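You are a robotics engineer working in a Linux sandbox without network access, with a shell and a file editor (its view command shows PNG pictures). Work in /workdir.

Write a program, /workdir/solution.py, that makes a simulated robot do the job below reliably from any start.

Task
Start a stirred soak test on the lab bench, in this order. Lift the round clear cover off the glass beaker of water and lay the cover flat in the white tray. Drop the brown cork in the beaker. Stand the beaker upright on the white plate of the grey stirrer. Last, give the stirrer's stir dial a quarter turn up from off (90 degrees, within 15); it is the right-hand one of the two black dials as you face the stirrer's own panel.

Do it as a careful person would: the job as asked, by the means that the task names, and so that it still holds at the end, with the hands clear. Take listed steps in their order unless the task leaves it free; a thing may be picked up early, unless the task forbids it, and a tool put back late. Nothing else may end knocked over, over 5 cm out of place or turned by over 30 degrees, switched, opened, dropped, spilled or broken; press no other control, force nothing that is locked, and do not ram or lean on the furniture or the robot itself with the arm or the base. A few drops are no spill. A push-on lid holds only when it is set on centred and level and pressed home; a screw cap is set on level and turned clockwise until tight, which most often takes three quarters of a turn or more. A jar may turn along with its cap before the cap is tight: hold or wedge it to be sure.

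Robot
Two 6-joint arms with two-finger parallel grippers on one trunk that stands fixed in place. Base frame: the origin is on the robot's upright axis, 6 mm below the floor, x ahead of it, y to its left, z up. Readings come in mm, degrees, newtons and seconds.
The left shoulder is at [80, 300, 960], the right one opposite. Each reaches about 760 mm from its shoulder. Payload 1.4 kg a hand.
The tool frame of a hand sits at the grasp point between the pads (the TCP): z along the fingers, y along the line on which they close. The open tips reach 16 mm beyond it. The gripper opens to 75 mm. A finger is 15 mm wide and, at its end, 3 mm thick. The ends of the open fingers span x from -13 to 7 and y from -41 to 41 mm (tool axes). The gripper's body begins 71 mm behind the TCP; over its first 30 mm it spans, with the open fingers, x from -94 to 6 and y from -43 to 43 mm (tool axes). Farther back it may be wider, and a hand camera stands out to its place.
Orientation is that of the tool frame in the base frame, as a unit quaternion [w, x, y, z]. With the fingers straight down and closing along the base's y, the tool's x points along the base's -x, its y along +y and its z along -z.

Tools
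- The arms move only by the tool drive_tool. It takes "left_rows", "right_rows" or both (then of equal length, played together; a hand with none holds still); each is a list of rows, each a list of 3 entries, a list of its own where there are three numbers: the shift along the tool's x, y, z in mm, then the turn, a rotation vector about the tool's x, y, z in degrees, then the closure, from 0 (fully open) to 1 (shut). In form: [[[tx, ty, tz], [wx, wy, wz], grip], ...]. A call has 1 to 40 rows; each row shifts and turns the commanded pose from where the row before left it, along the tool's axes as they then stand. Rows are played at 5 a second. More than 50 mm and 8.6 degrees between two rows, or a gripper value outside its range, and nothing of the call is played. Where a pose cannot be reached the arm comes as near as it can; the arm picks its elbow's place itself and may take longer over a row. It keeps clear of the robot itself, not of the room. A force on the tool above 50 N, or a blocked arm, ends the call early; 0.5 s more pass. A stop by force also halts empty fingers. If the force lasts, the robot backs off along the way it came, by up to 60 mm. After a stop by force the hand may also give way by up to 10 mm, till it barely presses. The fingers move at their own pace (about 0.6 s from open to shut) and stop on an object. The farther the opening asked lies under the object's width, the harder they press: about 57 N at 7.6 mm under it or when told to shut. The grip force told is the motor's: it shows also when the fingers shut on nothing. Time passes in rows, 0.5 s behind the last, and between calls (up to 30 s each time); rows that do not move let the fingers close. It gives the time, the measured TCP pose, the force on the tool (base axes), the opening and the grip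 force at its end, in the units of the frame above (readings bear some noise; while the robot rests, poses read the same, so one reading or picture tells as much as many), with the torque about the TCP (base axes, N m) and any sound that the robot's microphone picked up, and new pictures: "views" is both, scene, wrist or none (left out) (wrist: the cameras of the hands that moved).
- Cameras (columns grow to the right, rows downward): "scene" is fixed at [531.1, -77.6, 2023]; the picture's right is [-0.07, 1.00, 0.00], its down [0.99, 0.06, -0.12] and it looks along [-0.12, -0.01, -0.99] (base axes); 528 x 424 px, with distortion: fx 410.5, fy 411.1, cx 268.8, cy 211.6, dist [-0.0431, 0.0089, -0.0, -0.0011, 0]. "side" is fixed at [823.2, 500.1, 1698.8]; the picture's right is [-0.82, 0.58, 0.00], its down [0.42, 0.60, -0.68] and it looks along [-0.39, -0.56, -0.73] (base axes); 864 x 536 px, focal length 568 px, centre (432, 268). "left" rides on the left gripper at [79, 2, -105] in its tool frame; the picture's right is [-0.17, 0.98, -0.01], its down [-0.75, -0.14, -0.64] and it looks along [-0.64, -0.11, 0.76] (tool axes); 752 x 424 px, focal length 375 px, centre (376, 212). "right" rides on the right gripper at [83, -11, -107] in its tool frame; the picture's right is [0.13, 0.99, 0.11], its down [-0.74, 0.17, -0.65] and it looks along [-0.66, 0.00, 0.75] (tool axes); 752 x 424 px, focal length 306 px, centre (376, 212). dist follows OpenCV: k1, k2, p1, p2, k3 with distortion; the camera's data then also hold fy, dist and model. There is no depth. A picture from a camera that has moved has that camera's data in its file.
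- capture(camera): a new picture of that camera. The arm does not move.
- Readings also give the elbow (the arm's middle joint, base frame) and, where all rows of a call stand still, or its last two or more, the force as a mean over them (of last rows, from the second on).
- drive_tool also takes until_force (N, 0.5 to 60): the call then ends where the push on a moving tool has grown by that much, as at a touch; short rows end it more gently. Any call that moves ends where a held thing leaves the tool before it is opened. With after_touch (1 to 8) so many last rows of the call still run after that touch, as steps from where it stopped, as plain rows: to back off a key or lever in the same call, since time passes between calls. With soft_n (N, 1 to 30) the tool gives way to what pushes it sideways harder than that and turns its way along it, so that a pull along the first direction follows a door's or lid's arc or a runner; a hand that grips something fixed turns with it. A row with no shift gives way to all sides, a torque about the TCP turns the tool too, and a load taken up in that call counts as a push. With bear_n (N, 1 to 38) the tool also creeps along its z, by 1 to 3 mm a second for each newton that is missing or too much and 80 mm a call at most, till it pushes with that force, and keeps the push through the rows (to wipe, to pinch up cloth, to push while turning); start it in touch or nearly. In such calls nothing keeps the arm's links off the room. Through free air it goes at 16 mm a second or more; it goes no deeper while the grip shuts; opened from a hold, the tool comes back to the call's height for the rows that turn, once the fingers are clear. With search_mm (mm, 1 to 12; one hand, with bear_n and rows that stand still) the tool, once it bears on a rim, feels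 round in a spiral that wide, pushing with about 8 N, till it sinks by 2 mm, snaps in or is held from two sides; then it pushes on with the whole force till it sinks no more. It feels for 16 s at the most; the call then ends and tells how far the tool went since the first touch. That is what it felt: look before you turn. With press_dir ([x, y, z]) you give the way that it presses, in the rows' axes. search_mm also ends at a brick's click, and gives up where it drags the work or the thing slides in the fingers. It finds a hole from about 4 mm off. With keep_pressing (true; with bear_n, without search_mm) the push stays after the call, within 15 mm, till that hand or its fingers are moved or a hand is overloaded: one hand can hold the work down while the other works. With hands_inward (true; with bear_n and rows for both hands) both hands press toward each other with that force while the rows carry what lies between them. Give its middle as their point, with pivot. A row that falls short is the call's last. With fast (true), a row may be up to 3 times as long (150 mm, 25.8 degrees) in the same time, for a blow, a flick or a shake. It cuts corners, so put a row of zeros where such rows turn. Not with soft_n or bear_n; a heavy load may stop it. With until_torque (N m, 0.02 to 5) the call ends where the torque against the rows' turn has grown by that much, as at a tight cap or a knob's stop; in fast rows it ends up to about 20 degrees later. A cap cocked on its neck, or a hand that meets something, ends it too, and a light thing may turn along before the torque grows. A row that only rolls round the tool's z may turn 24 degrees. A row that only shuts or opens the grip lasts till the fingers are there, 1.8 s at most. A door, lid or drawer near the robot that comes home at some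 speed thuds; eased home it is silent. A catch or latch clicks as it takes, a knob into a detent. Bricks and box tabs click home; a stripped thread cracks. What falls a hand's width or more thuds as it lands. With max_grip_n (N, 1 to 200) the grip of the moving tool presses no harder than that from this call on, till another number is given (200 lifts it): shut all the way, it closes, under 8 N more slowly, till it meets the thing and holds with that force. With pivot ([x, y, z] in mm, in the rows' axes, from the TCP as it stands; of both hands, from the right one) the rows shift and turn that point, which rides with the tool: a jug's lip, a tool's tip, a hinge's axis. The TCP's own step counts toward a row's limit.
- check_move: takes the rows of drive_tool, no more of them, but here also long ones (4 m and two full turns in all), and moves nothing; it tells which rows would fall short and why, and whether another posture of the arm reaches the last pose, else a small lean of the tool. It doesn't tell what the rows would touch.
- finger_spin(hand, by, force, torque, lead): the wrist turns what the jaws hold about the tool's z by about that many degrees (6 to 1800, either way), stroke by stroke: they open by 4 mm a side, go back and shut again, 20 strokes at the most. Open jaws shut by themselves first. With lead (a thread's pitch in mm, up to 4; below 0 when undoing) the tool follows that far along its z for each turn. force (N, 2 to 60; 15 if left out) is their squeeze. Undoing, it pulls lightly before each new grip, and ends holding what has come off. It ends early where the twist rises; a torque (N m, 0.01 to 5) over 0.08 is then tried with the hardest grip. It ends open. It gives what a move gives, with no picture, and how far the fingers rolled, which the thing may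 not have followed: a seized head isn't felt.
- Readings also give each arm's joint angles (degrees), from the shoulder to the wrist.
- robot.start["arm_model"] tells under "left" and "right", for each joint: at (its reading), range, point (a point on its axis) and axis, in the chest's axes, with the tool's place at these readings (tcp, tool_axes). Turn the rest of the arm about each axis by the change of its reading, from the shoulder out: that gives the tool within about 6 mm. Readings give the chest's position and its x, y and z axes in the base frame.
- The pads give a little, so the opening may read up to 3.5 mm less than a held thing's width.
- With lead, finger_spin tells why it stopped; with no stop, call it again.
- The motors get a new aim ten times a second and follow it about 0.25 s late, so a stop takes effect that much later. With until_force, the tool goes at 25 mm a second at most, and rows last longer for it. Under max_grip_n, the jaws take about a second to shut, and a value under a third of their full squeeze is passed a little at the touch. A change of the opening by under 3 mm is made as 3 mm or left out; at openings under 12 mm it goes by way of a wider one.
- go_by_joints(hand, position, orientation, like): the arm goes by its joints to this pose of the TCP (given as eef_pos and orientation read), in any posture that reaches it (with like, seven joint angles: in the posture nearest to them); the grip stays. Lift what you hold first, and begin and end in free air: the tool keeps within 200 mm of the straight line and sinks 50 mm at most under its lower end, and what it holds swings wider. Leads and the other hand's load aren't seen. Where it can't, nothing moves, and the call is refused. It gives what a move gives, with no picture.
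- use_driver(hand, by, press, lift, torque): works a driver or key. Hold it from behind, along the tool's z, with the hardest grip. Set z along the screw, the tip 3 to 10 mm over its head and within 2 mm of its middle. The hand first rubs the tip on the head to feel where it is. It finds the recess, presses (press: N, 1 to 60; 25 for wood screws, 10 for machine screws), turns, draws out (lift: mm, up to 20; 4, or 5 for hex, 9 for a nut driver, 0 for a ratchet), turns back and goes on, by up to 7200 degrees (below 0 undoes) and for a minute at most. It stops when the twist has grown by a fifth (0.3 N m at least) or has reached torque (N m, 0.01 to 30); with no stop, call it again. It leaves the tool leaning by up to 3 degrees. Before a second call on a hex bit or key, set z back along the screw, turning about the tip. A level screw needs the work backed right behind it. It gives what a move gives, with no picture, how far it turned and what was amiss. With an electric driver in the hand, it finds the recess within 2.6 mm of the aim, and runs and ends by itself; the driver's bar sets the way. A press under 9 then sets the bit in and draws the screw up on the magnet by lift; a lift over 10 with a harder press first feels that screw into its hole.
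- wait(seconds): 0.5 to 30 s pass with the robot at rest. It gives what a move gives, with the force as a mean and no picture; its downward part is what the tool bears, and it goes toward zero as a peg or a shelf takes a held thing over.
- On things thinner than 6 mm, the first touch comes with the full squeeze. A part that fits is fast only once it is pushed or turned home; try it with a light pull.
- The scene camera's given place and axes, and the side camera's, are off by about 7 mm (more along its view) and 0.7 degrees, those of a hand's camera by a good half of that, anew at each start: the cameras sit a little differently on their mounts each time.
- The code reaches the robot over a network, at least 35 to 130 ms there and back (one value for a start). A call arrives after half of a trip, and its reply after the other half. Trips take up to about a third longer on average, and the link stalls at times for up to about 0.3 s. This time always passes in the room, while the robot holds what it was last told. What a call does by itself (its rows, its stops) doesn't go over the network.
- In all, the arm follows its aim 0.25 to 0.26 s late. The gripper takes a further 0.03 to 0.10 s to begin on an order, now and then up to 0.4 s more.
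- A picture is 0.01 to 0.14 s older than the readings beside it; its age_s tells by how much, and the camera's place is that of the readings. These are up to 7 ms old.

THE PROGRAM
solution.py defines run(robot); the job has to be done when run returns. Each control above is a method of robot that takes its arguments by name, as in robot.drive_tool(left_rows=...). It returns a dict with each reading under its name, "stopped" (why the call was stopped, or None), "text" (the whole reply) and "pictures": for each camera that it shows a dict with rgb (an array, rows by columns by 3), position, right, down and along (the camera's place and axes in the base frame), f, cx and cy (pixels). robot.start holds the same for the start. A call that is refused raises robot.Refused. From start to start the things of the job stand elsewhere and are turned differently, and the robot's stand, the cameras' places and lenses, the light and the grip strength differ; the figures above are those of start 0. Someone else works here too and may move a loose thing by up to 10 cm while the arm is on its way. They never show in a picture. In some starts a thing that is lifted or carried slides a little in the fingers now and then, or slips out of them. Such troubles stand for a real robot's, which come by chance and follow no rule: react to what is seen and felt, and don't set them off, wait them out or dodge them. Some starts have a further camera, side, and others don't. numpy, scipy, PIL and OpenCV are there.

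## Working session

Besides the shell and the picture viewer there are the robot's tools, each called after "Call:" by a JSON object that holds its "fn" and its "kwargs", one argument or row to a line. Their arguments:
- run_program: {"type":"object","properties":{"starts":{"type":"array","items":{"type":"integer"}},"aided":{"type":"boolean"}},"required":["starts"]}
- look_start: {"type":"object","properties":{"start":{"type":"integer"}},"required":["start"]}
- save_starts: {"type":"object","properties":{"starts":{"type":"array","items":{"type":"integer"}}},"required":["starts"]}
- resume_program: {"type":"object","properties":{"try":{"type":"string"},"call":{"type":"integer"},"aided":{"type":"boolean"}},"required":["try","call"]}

Start 0 reads:
clock: 0.0
left_eef_pos: [394.5, 303.0, 888.4]
left_orientation: [-0.005, -0.002, 1.0, 0.0]
left_force: [-1.2, 0.2, 0.1]
left_torque: [-0.02, 0.02, -0.01]
left_opening: 75.0
left_gripper_force: 0.1
left_joint angles: [-0.5, 26.5, 0.0, 92.8, 61.2, 90.0, -0.3]
left_elbow: [198.0, 301.1, 1196.1]
right_eef_pos: [306.8, -302.5, 884.7]
right_orientation: [0.003, 0.0, 1.0, -0.003]
right_force: [-0.4, 0.7, 0.3]
right_torque: [0.01, -0.01, -0.03]
right_opening: 75.0
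right_gripper_force: 0.2
right_joint angles: [-0.3, 7.9, 0.0, 118.3, 53.4, 90.3, -0.3]
right_elbow: [115.8, -300.0, 1221.0]
chest position: [-0.1, 0.0, 959.9]
chest axes: [[1.0, 0.0, 0.0], [0.0, 1.0, 0.0], [0.0, 0.0, 1.0]]
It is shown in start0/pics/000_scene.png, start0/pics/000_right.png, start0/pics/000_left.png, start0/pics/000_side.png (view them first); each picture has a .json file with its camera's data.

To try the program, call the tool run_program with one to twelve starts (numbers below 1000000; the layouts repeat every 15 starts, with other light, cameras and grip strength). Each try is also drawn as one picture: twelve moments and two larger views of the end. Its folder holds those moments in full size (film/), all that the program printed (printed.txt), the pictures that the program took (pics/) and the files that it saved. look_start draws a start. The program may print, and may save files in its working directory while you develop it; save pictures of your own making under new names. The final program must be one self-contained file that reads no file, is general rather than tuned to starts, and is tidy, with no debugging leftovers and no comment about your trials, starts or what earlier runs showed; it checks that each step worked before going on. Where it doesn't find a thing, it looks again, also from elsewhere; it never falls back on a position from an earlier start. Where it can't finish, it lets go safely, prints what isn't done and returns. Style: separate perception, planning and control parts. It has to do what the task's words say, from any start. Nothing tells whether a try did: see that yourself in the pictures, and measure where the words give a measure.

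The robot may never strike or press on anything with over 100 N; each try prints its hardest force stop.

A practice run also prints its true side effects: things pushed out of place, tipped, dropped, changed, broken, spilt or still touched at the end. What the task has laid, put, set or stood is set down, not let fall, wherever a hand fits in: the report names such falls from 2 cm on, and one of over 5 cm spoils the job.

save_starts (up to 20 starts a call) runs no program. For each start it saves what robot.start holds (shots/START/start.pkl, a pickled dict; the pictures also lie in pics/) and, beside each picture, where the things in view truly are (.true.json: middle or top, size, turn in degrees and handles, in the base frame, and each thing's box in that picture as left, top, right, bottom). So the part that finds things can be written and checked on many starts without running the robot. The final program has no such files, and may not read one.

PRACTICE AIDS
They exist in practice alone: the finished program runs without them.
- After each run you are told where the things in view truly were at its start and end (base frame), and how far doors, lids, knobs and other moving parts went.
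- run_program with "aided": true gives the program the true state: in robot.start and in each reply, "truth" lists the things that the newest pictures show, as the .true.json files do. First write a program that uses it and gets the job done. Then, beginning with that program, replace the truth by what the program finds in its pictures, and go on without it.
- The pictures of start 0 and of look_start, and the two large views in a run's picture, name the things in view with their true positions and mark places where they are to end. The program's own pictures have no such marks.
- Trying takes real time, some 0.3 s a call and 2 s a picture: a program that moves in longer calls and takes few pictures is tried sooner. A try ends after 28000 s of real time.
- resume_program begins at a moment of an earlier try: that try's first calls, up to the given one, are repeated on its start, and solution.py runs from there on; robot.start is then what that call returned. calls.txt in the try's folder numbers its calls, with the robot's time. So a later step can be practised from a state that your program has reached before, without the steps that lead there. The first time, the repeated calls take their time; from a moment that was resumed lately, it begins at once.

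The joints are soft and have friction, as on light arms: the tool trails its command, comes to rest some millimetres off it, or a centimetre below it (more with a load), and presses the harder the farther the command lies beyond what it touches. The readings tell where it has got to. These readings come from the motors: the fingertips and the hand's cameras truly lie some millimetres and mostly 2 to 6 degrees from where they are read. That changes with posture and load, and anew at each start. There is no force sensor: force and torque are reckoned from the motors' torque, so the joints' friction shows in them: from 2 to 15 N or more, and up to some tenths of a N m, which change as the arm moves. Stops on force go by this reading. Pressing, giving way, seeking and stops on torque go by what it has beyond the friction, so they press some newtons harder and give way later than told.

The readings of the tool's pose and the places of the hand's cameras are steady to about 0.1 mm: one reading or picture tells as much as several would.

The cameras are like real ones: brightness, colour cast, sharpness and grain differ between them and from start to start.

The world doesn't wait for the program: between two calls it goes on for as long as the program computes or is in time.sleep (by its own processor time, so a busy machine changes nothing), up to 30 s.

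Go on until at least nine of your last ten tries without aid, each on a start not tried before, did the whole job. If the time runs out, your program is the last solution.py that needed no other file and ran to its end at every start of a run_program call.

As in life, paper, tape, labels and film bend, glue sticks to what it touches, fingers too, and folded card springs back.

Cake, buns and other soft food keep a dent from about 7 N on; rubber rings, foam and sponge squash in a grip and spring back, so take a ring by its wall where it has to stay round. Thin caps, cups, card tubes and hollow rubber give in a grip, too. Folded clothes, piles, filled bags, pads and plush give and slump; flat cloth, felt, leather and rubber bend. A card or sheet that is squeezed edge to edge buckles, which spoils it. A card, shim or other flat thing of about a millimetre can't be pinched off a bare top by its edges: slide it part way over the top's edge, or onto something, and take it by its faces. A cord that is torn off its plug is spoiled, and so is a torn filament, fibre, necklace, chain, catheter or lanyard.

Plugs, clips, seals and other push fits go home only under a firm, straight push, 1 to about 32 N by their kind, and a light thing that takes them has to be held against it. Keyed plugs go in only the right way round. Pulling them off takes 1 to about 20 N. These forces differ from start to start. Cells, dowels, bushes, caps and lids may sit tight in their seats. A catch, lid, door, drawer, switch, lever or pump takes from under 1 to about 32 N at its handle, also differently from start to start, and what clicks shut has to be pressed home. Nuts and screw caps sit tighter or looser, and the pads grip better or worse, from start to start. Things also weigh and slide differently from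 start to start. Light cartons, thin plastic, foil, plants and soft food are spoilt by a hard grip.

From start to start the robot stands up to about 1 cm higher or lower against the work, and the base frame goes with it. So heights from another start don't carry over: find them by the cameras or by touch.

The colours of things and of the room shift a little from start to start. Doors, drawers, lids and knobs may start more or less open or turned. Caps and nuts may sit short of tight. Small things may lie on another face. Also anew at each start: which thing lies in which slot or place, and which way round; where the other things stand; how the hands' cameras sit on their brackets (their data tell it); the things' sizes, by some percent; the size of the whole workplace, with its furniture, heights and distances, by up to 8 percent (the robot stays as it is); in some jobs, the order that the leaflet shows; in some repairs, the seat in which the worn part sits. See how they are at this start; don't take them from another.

```bash
cd /workdir; ls -laR . | head -50; cat start0/pics/*.json; nproc; free -g; python3 -c "import cv2, scipy, numpy; print(cv2.__version__, scipy.__version__, numpy.__version__)"; pip list 2>/dev/null
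```

```text
.:
total 16
drwxr-xr-x  4 agent agent 4096 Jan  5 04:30 .
drwxr-xr-x 22 root  root  4096 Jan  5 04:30 ..
drwxr-xr-x  2 agent agent 4096 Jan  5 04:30 pics
drwxr-xr-x  3 agent agent 4096 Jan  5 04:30 start0

./pics:
total 8
drwxr-xr-x 2 agent agent 4096 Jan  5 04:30 .
drwxr-xr-x 4 agent agent 4096 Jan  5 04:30 ..

./start0:
total 12
drwxr-xr-x 3 agent agent 4096 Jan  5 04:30 .
drwxr-xr-x 4 agent agent 4096 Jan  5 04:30 ..
drwxr-xr-x 2 agent agent 4096 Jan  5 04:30 pics

./start0/pics:
total 1860
drwxr-xr-x 2 agent agent   4096 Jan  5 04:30 .
drwxr-xr-x 3 agent agent   4096 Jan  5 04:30 ..
-rw-r--r-- 1 agent agent    195 Jan  1  1970 000_left.json
-rw-r--r-- 1 agent agent 438963 Jan  1  1970 000_left.png
-rw-r--r-- 1 agent agent    196 Jan  1  1970 000_right.json
-rw-r--r-- 1 agent agent 401483 Jan  1  1970 000_right.png
-rw-r--r-- 1 agent agent    271 Jan  1  1970 000_scene.json
-rw-r--r-- 1 agent agent 349550 Jan  1  1970 000_scene.png
-rw-r--r-- 1 agent agent    194 Jan  1  1970 000_side.json
-rw-r--r-- 1 agent agent 678635 Jan  1  1970 000_side.png
{"position": [316.8, 304.8, 994.6], "right": [0.1712, 0.9852, 0.0069], "down": [0.7576, -0.1361, 0.6383], "along": [0.6299, -0.104, -0.7697], "f": 374.8, "cx": 376.0, "cy": 212.0, "age_s": 0.029}{"position": [223.4, -312.3, 990.2], "right": [-0.126, 0.985, -0.1185], "down": [0.7389, 0.1729, 0.6512], "along": [0.6619, -0.0056, -0.7496], "f": 305.9, "cx": 376.0, "cy": 212.0, "age_s": 0.025}{"position": [531.1, -77.6, 2023.0], "right": [-0.065, 0.9979, 0.0], "down": [0.9909, 0.0646, -0.1182], "along": [-0.1179, -0.0077, -0.993], "f": 410.5, "cx": 268.8, "cy": 211.6, "fy": 411.1, "dist": [-0.0431, 0.0089, -0.0, -0.0011, 0], "model": "radial", "age_s": 0.076}{"position": [823.2, 500.1, 1698.8], "right": [-0.8166, 0.5772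, 0.0], "down": [0.4232, 0.5988, -0.68], "along": [-0.3925, -0.5553, -0.7332], "f": 567.6, "cx": 432.0, "cy": 268.0, "age_s": 0.103}2
               total        used        free      shared  buff/cache   available
Mem:               3           0           3           0           0           3
Swap:              0           0           0
4.12.0 1.16.1 2.3.5
```

View /workdir/start0/pics/000_scene.png

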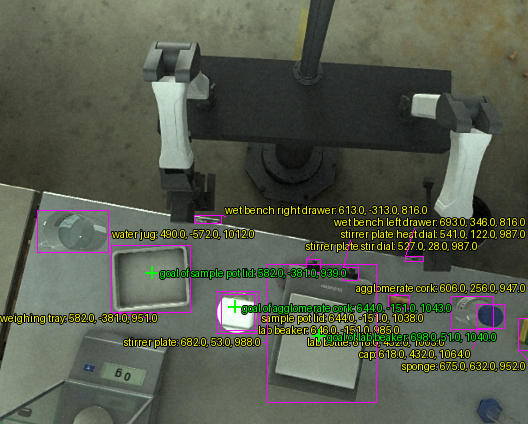

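View /workdir/start0/pics/000_right.png

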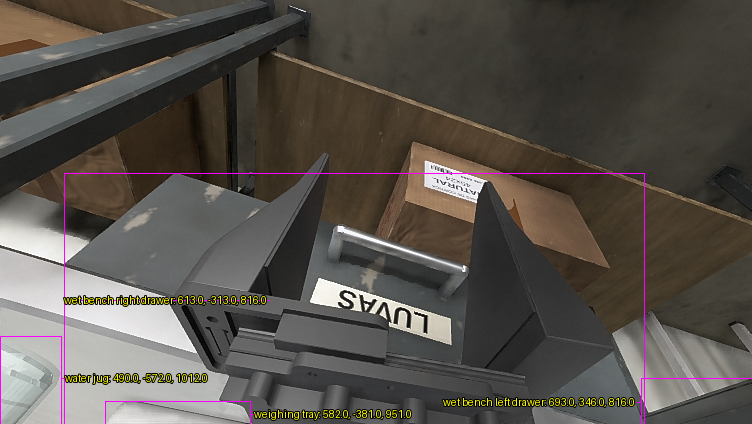

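View /workdir/start0/pics/000_left.png

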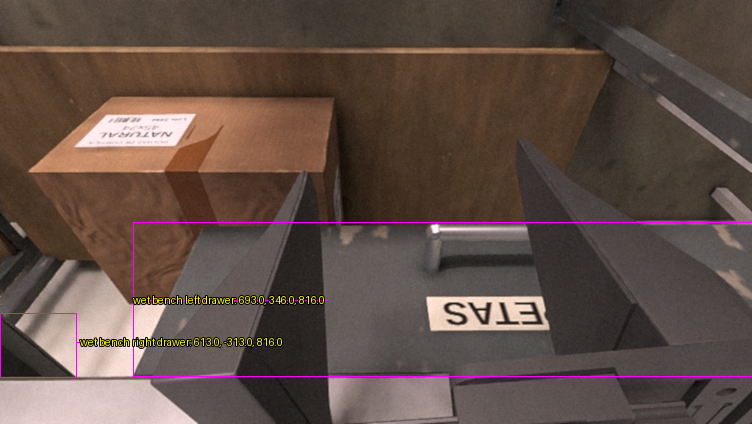

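View /workdir/start0/pics/000_side.png

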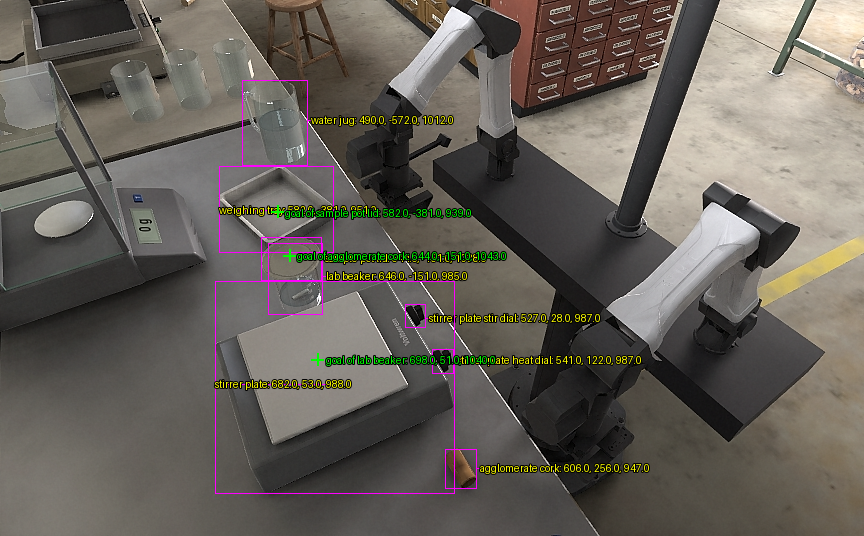

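Call:
{"fn": "save_starts", "kwargs": {
  "starts": [0,1,2,3,4,5,6,7,8,9,10,11,12,13,14,15,16,17,18,19]
}}

```text
shots/0: start.pkl, pics/000_scene.true.json, pics/000_right.true.json, pics/000_left.true.json, pics/000_side.true.json
shots/1: start.pkl, pics/000_scene.true.json, pics/000_right.true.json, pics/000_left.true.json, pics/000_side.true.json
shots/2: start.pkl, pics/000_scene.true.json, pics/000_right.true.json, pics/000_left.true.json, pics/000_side.true.json
shots/3: start.pkl, pics/000_scene.true.json, pics/000_right.true.json, pics/000_left.true.json, pics/000_side.true.json
shots/4: start.pkl, pics/000_scene.true.json, pics/000_right.true.json, pics/000_left.true.json, pics/000_side.true.json
shots/5: start.pkl, pics/000_scene.true.json, pics/000_right.true.json, pics/000_left.true.json, pics/000_side.true.json
shots/6: start.pkl, pics/000_scene.true.json, pics/000_right.true.json, pics/000_left.true.json, pics/000_side.true.json
shots/7: start.pkl, pics/000_scene.true.json, pics/000_right.true.json, pics/000_left.true.json, pics/000_side.true.json
shots/8: start.pkl, pics/000_scene.true.json, pics/000_right.true.json, pics/000_left.true.json, pics/000_side.true.json
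shots/9: start.pkl, pics/000_scene.true.json, pics/000_right.true.json, pics/000_left.true.json, pics/000_side.true.json
shots/10: start.pkl, pics/000_scene.true.json, pics/000_right.true.json, pics/000_left.true.json, pics/000_side.true.json
shots/11: start.pkl, pics/000_scene.true.json, pics/000_right.true.json, pics/000_left.true.json, pics/000_side.true.json
shots/12: start.pkl, pics/000_scene.true.json, pics/000_right.true.json, pics/000_left.true.json, pics/000_side.true.json
shots/13: start.pkl, pics/000_scene.true.json, pics/000_right.true.json, pics/000_left.true.json, pics/000_side.true.json
shots/14: start.pkl, pics/000_scene.true.json, pics/000_right.true.json, pics/000_left.true.json, pics/000_side.true.json
shots/15: start.pkl, pics/000_scene.true.json, pics/000_right.true.json, pics/000_left.true.json, pics/000_side.true.json
shots/16: start.pkl, pics/000_scene.true.json, pics/000_right.true.json, pics/000_left.true.json, pics/000_side.true.json
shots/17: start.pkl, pics/000_scene.true.json, pics/000_right.true.json, pics/000_left.true.json, pics/000_side.true.json
shots/18: start.pkl, pics/000_scene.true.json, pics/000_right.true.json, pics/000_left.true.json, pics/000_side.true.json
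shots/19: start.pkl, pics/000_scene.true.json, pics/000_right.true.json, pics/000_left.true.json, pics/000_side.true.json
```

```bash
cd /workdir; ls -R shots/0; cat shots/0/pics/000_scene.true.json; echo; cat shots/0/pics/000_side.true.json; echo; python3 -c "
import pickle, pprint
d=pickle.load(open('shots/0/start.pkl','rb'))
for k,v in d.items():
    if k=='pictures':
        for c,p in v.items(): print(c,{a:(b if a!='rgb' else b.shape) for a,b in p.items()})
    else: print(k, ':', v)
"
```

```text
shots/0:
pics
start.pkl

shots/0/pics:
000_left.json
000_left.png
000_left.true.json
000_right.json
000_right.png
000_right.true.json
000_scene.json
000_scene.png
000_scene.true.json
000_side.json
000_side.png
000_side.true.json
{"time_s": 0.0, "things": [{"name": "sample pot lid", "centre": [644.0, -151.0, 1038.0], "size": [95.0, 95.0, 5.0], "yaw": -174.0, "tilt": 0, "foot_top_z": [1035.0, 1040.0], "box": [216, 291, 258, 333]}, {"name": "white weighing tray", "top": [582.0, -381.0, 939.0], "size": [178.0, 138.0], "yaw": 99.0}, {"name": "agglomerate cork", "centre": [606.0, 256.0, 947.0], "size": [25.0, 25.0, 46.0], "yaw": 173.0, "tilt": 90, "foot_top_z": [933.0, 961.0], "box": [388, 295, 409, 308]}, {"name": "lab beaker", "centre": [646.0, -151.0, 985.0], "size": [79.0, 75.0, 100.0], "yaw": -174.0, "tilt": 0, "foot_top_z": [935.0, 1035.0], "box": [221, 294, 254, 330]}, {"name": "plate", "top": [698.0, 51.0, 1040.0], "size": [139.0, 139.0], "yaw": -98.0}, {"name": "stirrer plate stir dial", "centre": [527.0, 28.0, 987.0], "handles": [[529.0, 28.0, 987.0]], "moves": "turns", "axis": [0.98, -0.15, -0.15], "pivot": [538.0, 26.0, 986.0], "now": 0.0, "shut_open": [0.0, 180.0], "box": [306, 259, 320, 272]}, {"name": "stirrer plate heat dial", "centre": [541.0, 122.0, 987.0], "handles":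 [[543.0, 122.0, 987.0]], "moves": "turns", "axis": [-0.98, 0.15, 0.15], "pivot": [552.0, 120.0, 986.0], "now": 270.0, "shut_open": [270.0, 0.0], "box": [343, 267, 358, 280]}, {"name": "lab bottle", "centre": [618.0, 432.0, 1003.0], "size": [70.0, 70.0, 136.0], "yaw": -48.0, "tilt": 0, "foot_top_z": [935.0, 1071.0], "box": [451, 296, 493, 329]}, {"name": "weighing tray", "centre": [582.0, -381.0, 951.0], "size": [186.0, 147.0, 31.0], "yaw": 99.0, "tilt": 0, "foot_top_z": [935.0, 966.0], "box": [111, 245, 190, 312]}, {"name": "wet bench left drawer", "centre": [693.0, 346.0, 816.0], "handles": [[489.0, 371.0, 822.0]], "moves": "slides", "axis": [-0.99, 0.12, 0.0], "now": 0.0, "shut_open": [0.0, 350.0], "box": [405, 256, 423, 261]}, {"name": "wet bench right drawer", "centre": [613.0, -313.0, 816.0], "handles": [[409.0, -289.0, 822.0]], "moves": "slides", "axis": [-0.99, 0.12, 0.0], "now": -0.0, "shut_open": [0.0, 350.0], "box": [194, 215, 221, 223]}, {"name": "cap", "centre": [618.0, 432.0, 1064.0], "size": [47.0, 47.0, 26.0], "yaw": -48.0, "tilt": 0, "foot_top_z": [1051.0, 1077.0], "box": [477, 304, 504, 328]}, {"name": "water jug", "centre": [490.0, -572.0, 1012.0], "size": [128.0, 93.0, 155.0], "yaw": -57.0, "tilt": 0, "foot_top_z": [935.0, 1090.0], "box": [37, 210, 108, 252]}, {"name": "stirrer plate", "centre": [682.0, 53.0, 988.0], "size": [211.0, 286.0, 106.0], "yaw": -98.0, "tilt": 0, "foot_top_z": [935.0, 1040.0], "box": [267, 264, 376, 402]}, {"name": "sponge", "centre": [675.0, 632.0, 952.0], "corners": [[693.0, 578.0, 938.0], [719.0, 669.0, 938.0], [658.0, 686.0, 938.0], [632.0, 595.0, 966.0]], "top_z": 969.0, "box": [518, 318, 540, 350]}]}
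{"time_s": 0.0, "things": [{"name": "sample pot lid", "centre": [644.0, -151.0, 1038.0], "size": [95.0, 95.0, 5.0], "yaw": -174.0, "tilt": 0, "foot_top_z": [1035.0, 1040.0], "box": [261, 237, 321, 280]}, {"name": "white weighing tray", "top": [582.0, -381.0, 939.0], "size": [178.0, 138.0], "yaw": 99.0}, {"name": "agglomerate cork", "centre": [606.0, 256.0, 947.0], "size": [25.0, 25.0, 46.0], "yaw": 173.0, "tilt": 90, "foot_top_z": [933.0, 961.0], "box": [445, 449, 476, 488]}, {"name": "lab beaker", "centre": [646.0, -151.0, 985.0], "size": [79.0, 75.0, 100.0], "yaw": -174.0, "tilt": 0, "foot_top_z": [935.0, 1035.0], "box": [268, 243, 322, 314]}, {"name": "plate", "top": [698.0, 51.0, 1040.0], "size": [139.0, 139.0], "yaw": -98.0}, {"name": "stirrer plate stir dial", "centre": [527.0, 28.0, 987.0], "handles": [[529.0, 28.0, 987.0]], "moves": "turns", "axis": [0.98, -0.15, -0.15], "pivot": [538.0, 26.0, 986.0], "now": 0.0, "shut_open": [0.0, 180.0], "box": [405, 304, 425, 327]}, {"name": "stirrer plate heat dial", "centre": [541.0, 122.0, 987.0], "handles": [[543.0, 122.0, 987.0]], "moves": "turns", "axis": [-0.98, 0.15, 0.15], "pivot": [552.0, 120.0, 986.0], "now": 270.0, "shut_open": [270.0, 0.0], "box": [432, 349, 453, 373]}, {"name": "lab bottle", "centre": [618.0, 432.0, 1003.0], "size": [70.0, 70.0, 136.0], "yaw": -48.0, "tilt": 0, "foot_top_z": [935.0, 1071.0]}, {"name": "weighing tray", "centre": [582.0, -381.0, 951.0], "size": [186.0, 147.0, 31.0], "yaw": 99.0, "tilt": 0, "foot_top_z": [935.0, 966.0], "box": [219, 166, 333, 252]}, {"name": "wet bench left drawer", "centre": [693.0, 346.0, 816.0], "handles": [[489.0, 371.0, 822.0]], "moves": "slides", "axis": [-0.99, 0.12, 0.0], "now": 0.0, "shut_open": [0.0, 350.0]}, {"name": "wet bench right drawer", "centre": [613.0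, -313.0, 816.0], "handles": [[409.0, -289.0, 822.0]], "moves": "slides", "axis": [-0.99, 0.12, 0.0], "now": -0.0, "shut_open": [0.0, 350.0]}, {"name": "cap", "centre": [618.0, 432.0, 1064.0], "size": [47.0, 47.0, 26.0], "yaw": -48.0, "tilt": 0, "foot_top_z": [1051.0, 1077.0]}, {"name": "water jug", "centre": [490.0, -572.0, 1012.0], "size": [128.0, 93.0, 155.0], "yaw": -57.0, "tilt": 0, "foot_top_z": [935.0, 1090.0], "box": [242, 80, 307, 165]}, {"name": "stirrer plate", "centre": [682.0, 53.0, 988.0], "size": [211.0, 286.0, 106.0], "yaw": -98.0, "tilt": 0, "foot_top_z": [935.0, 1040.0], "box": [215, 281, 454, 493]}, {"name": "sponge", "centre": [675.0, 632.0, 952.0], "corners": [[693.0, 578.0, 938.0], [719.0, 669.0, 938.0], [658.0, 686.0, 938.0], [632.0, 595.0, 966.0]], "top_z": 969.0}]}
stopped : None
text : clock: 0.0
left_eef_pos: [394.5, 303.0, 888.4]
left_orientation: [-0.005, -0.002, 1.0, 0.0]
left_force: [-1.2, 0.2, 0.1]
left_torque: [-0.02, 0.02, -0.01]
left_opening: 75.0
left_gripper_force: 0.1
left_joint angles: [-0.5, 26.5, 0.0, 92.8, 61.2, 90.0, -0.3]
left_elbow: [198.0, 301.1, 1196.1]
right_eef_pos: [306.8, -302.5, 884.7]
right_orientation: [0.003, 0.0, 1.0, -0.003]
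right_force: [-0.4, 0.7, 0.3]
right_torque: [0.01, -0.01, -0.03]
right_opening: 75.0
right_gripper_force: 0.2
right_joint angles: [-0.3, 7.9, 0.0, 118.3, 53.4, 90.3, -0.3]
right_elbow: [115.8, -300.0, 1221.0]
chest position: [-0.1, 0.0, 959.9]
chest axes: [[1.0, 0.0, 0.0], [0.0, 1.0, 0.0], [0.0, 0.0, 1.0]]
clock : 0.0
left_eef_pos : [394.5, 303.0, 888.4]
left_orientation : [-0.005, -0.002, 1.0, 0.0]
left_force : [-1.2, 0.2, 0.1]
left_torque : [-0.02, 0.02, -0.01]
left_opening : 75.0
left_gripper_force : 0.1
left_joint angles : [-0.5, 26.5, 0.0, 92.8, 61.2, 90.0, -0.3]
left_elbow : [198.0, 301.1, 1196.1]
right_eef_pos : [306.8, -302.5, 884.7]
right_orientation : [0.003, 0.0, 1.0, -0.003]
right_force : [-0.4, 0.7, 0.3]
right_torque : [0.01, -0.01, -0.03]
right_opening : 75.0
right_gripper_force : 0.2
right_joint angles : [-0.3, 7.9, 0.0, 118.3, 53.4, 90.3, -0.3]
right_elbow : [115.8, -300.0, 1221.0]
chest position : [-0.1, 0.0, 959.9]
chest axes : [[1.0, 0.0, 0.0], [0.0, 1.0, 0.0], [0.0, 0.0, 1.0]]
scene {'position': array([ 531.1,  -77.6, 2023. ]), 'right': array([-0.065 ,  0.9979,  0.    ]), 'down': array([ 0.9909,  0.0646, -0.1182]), 'along': array([-0.1179, -0.0077, -0.993 ]), 'f': 410.5, 'cx': 268.8, 'cy': 211.6, 'fy': 411.1, 'dist': array([-0.0431,  0.0089, -0.    , -0.0011,  0.    ]), 'model': 'radial', 'age_s': 0.076, 'rgb': (424, 528, 3)}
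right {'position': array([ 223.4, -312.3,  990.2]), 'right': array([-0.126 ,  0.985 , -0.1185]), 'down': array([0.7389, 0.1729, 0.6512]), 'along': array([ 0.6619, -0.0056, -0.7496]), 'f': 305.9, 'cx': 376.0, 'cy': 212.0, 'age_s': 0.025, 'rgb': (424, 752, 3)}
left {'position': array([316.8, 304.8, 994.6]), 'right': array([0.1712, 0.9852, 0.0069]), 'down': array([ 0.7576, -0.1361,  0.6383]), 'along': array([ 0.6299, -0.104 , -0.7697]), 'f': 374.8, 'cx': 376.0, 'cy': 212.0, 'age_s': 0.029, 'rgb': (424, 752, 3)}
side {'position': array([ 823.2,  500.1, 1698.8]), 'right': array([-0.8166,  0.5772,  0.    ]), 'down': array([ 0.4232,  0.5988, -0.68  ]), 'along': array([-0.3925, -0.5553, -0.7332]), 'f': 567.6, 'cx': 432.0, 'cy': 268.0, 'age_s': 0.103, 'rgb': (536, 864, 3)}
arm_model : {'left': {'at': [-0.5, 26.53, 0.0, 92.83, 61.21, 90.0, -0.32], 'range': [[-148.0, 173.0], [-88.0, 118.0], [0.0, 0.0], [2.0, 175.0], [-88.0, 88.0], [2.0, 178.0], [-118.0, 118.0]], 'point': [[60.0, 300.0, -40.9], [80.0, 300.1, 0.0], [80.0, 300.1, 0.0], [197.9, 301.2, 236.2], [440.8, 303.3, 168.4], [479.6, 303.7, 94.0], [439.8, 303.3, 59.1]], 'axis': [[0.0, 0.0, -1.0], [-0.0087, 1.0, 0.0], [0.0, 0.0, 0.0], [-0.0087, 1.0, 0.0], [-0.0087, 1.0, 0.0], [0.9999, 0.0087, -0.0098], [0.0098, 0.0002, 1.0]], 'slides': [False, False, False, False, False, False, False], 'tcp': [394.5, 303.1, -71.5], 'tool_axes': [[-0.9999, -0.0031, 0.0098], [-0.0031, 1.0, -0.0001], [-0.0098, -0.0002, -1.0]]}, 'right': {'at': [-0.31, 7.91, 0.0, 118.33, 53.45, 90.34, -0.3], 'range': [[-148.0, 173.0], [-88.0, 118.0], [0.0, 0.0], [2.0, 175.0], [-88.0, 88.0], [2.0, 178.0], [-118.0, 118.0]], 'point': [[60.0, -300.0, -40.9], [80.0, -300.1, 0.0], [80.0, -300.1, 0.0], [116.3, -300.3, 261.5], [349.4, -301.5, 165.1], [389.3, -301.8, 91.3], [350.0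, -301.8, 55.8]], 'axis': [[0.0, 0.0, 1.0], [0.0053, 1.0, 0.0], [0.0, 0.0, 0.0], [0.0053, 1.0, 0.0], [0.0053, 1.0, 0.0], [-1.0, 0.0053, -0.0056], [0.0056, -0.006, -1.0]], 'slides': [False, False, False, False, False, False, False], 'tcp': [306.7, -302.5, -75.5], 'tool_axes': [[-1.0, 0.0002, -0.0056], [0.0002, 1.0, -0.006], [0.0056, -0.006, -1.0]]}}
```

```bash
cd /workdir; mkdir -p v; python3 -c "
import pickle, numpy as np, cv2
ims=[]
for s in range(20):
    d=pickle.load(open(f'shots/{s}/start.pkl','rb'))
    print(s,{c:p['rgb'].shape for c,p in d['pictures'].items()}, d['pictures']['scene']['position'], d['pictures']['scene']['f'], d['pictures']['side']['position'], d['left_eef_pos'], d['right_eef_pos'])
    im=cv2.resize(d['pictures']['scene']['rgb'],(528,424)).copy()
    cv2.putText(im,str(s),(5,25),0,1,(255,255,0),2)
    ims.append(im)
for k in range(2):
    a=ims[k*9:k*9+9]
    cv2.imwrite(f'v/m{k}.png',np.vstack([np.hstack(a[i*3:i*3+3]) for i in range(3)])[...,::-1])
"
```

```text
0 {'scene': (424, 528, 3), 'right': (424, 752, 3), 'left': (424, 752, 3), 'side': (536, 864, 3)} [ 531.1  -77.6 2023. ] 410.5 [ 823.2  500.1 1698.8] [394.5, 303.0, 888.4] [306.8, -302.5, 884.7]
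1 {'scene': (424, 528, 3), 'right': (424, 752, 3), 'left': (424, 752, 3), 'side': (536, 864, 3)} [ 481.5 -331.2 1821.7] 548.2 [ 889.6  510.4 1528. ] [396.5, 300.3, 885.8] [397.7, -301.0, 884.9]
2 {'scene': (424, 528, 3), 'right': (424, 752, 3), 'left': (424, 752, 3), 'side': (536, 864, 3)} [ 495.8  -31.3 1930.9] 541.3 [ 914.3 -580.5 1986.6] [397.5, 299.3, 884.5] [397.6, -298.4, 884.2]
3 {'scene': (424, 528, 3), 'right': (424, 752, 3), 'left': (424, 752, 3), 'side': (536, 864, 3)} [ 148.5 -345.2 2190. ] 432.3 [1173.4  -85.1 1744.9] [304.9, 300.9, 1032.7] [236.7, -462.7, 1034.6]
4 {'scene': (424, 528, 3), 'right': (424, 752, 3), 'left': (424, 752, 3), 'side': (536, 864, 3)} [ 653.8  213.9 1858.7] 408.9 [ 800.6  722.9 1486.4] [395.9, 297.6, 885.7] [396.8, -302.8, 884.3]
5 {'scene': (424, 528, 3), 'right': (424, 752, 3), 'left': (424, 752, 3), 'side': (536, 864, 3)} [ 641.9 -240.  2024.8] 494.4 [ 277.1  692.8 2036.1] [398.1, 300.0, 886.5] [158.4, -538.5, 884.6]
6 {'scene': (424, 528, 3), 'right': (424, 752, 3), 'left': (424, 752, 3), 'side': (536, 864, 3)} [ 598.7   -6.1 1997.5] 376.3 [ 274.5 -569.8 1772.7] [396.5, 302.1, 886.4] [397.8, -302.8, 885.5]
7 {'scene': (424, 528, 3), 'right': (424, 752, 3), 'left': (424, 752, 3), 'side': (536, 864, 3)} [ 649.7  232.3 1930.5] 409.6 [ 292.4 -683.3 1649.1] [306.1, 297.5, 885.5] [306.6, -300.5, 884.6]
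8 {'scene': (424, 528, 3), 'right': (424, 752, 3), 'left': (424, 752, 3), 'side': (536, 864, 3)} [ 193.4  -69.5 2005.6] 495.9 [ 168.2 -886.6 1741.3] [397.0, 303.0, 885.0] [159.2, -538.9, 883.3]
9 {'scene': (424, 528, 3), 'right': (424, 752, 3), 'left': (424, 752, 3), 'side': (536, 864, 3)} [ 142.8  -15.8 1927.4] 430.1 [ 736.4 -533.8 1770.8] [304.7, 297.9, 883.8] [304.8, -299.3, 883.9]
10 {'scene': (424, 528, 3), 'right': (424, 752, 3), 'left': (424, 752, 3), 'side': (536, 864, 3)} [ 761.7  185.3 1857.2] 451.4 [ 790.  -423.2 1700.2] [394.1, 297.5, 889.6] [397.7, -296.8, 884.7]
11 {'scene': (424, 528, 3), 'right': (424, 752, 3), 'left': (424, 752, 3), 'side': (536, 864, 3)} [ 280.2  121.2 1864.9] 448.8 [ 326.5 -483.8 1758.1] [397.0, 300.5, 885.0] [394.0, -301.2, 884.6]
12 {'scene': (424, 528, 3), 'right': (424, 752, 3), 'left': (424, 752, 3), 'side': (536, 864, 3)} [ 266.   213.  1874.2] 471.9 [  728.  -1184.6  2026.2] [397.6, 299.4, 885.8] [398.0, -299.3, 885.6]
13 {'scene': (424, 528, 3), 'right': (424, 752, 3), 'left': (424, 752, 3), 'side': (536, 864, 3)} [ 644.3  261.4 1863.2] 425.2 [ 395.7 -505.6 1712.6] [398.2, 303.5, 884.4] [396.0, -298.9, 884.0]
14 {'scene': (424, 528, 3), 'right': (424, 752, 3), 'left': (424, 752, 3), 'side': (536, 864, 3)} [ 603.1 -285.2 2026.7] 428.8 [1217.  -173.2 1569.4] [398.7, 298.1, 885.5] [160.0, -539.4, 883.6]
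15 {'scene': (424, 528, 3), 'right': (424, 752, 3), 'left': (424, 752, 3), 'side': (536, 864, 3)} [ 550.3 -254.9 1998.9] 421.0 [   3.5 -448.6 1812.5] [393.9, 296.5, 887.3] [306.7, -299.5, 884.6]
16 {'scene': (424, 528, 3), 'right': (424, 752, 3), 'left': (424, 752, 3), 'side': (536, 864, 3)} [ 334.   -95.9 1852.7] 441.1 [ 812.2  470.5 1625.3] [397.1, 301.4, 885.8] [397.8, -303.3, 884.2]
17 {'scene': (424, 528, 3), 'right': (424, 752, 3), 'left': (424, 752, 3), 'side': (536, 864, 3)} [ 370.    19.2 1932.7] 425.3 [ 609.9 -898.3 1778.8] [397.7, 301.5, 884.8] [397.9, -302.9, 883.8]
18 {'scene': (424, 528, 3), 'right': (424, 752, 3), 'left': (424, 752, 3), 'side': (536, 864, 3)} [ 138.4 -353.2 2186.7] 451.7 [  379.1 -1012.4  1896.3] [304.8, 299.8, 1033.1] [236.7, -462.5, 1034.7]
19 {'scene': (424, 528, 3), 'right': (424, 752, 3), 'left': (424, 752, 3), 'side': (536, 864, 3)} [ 345.5  147.9 1884.2] 503.9 [ 778.8 -369.4 1699.9] [396.5, 298.9, 886.4] [396.5, -301.0, 884.9]
```

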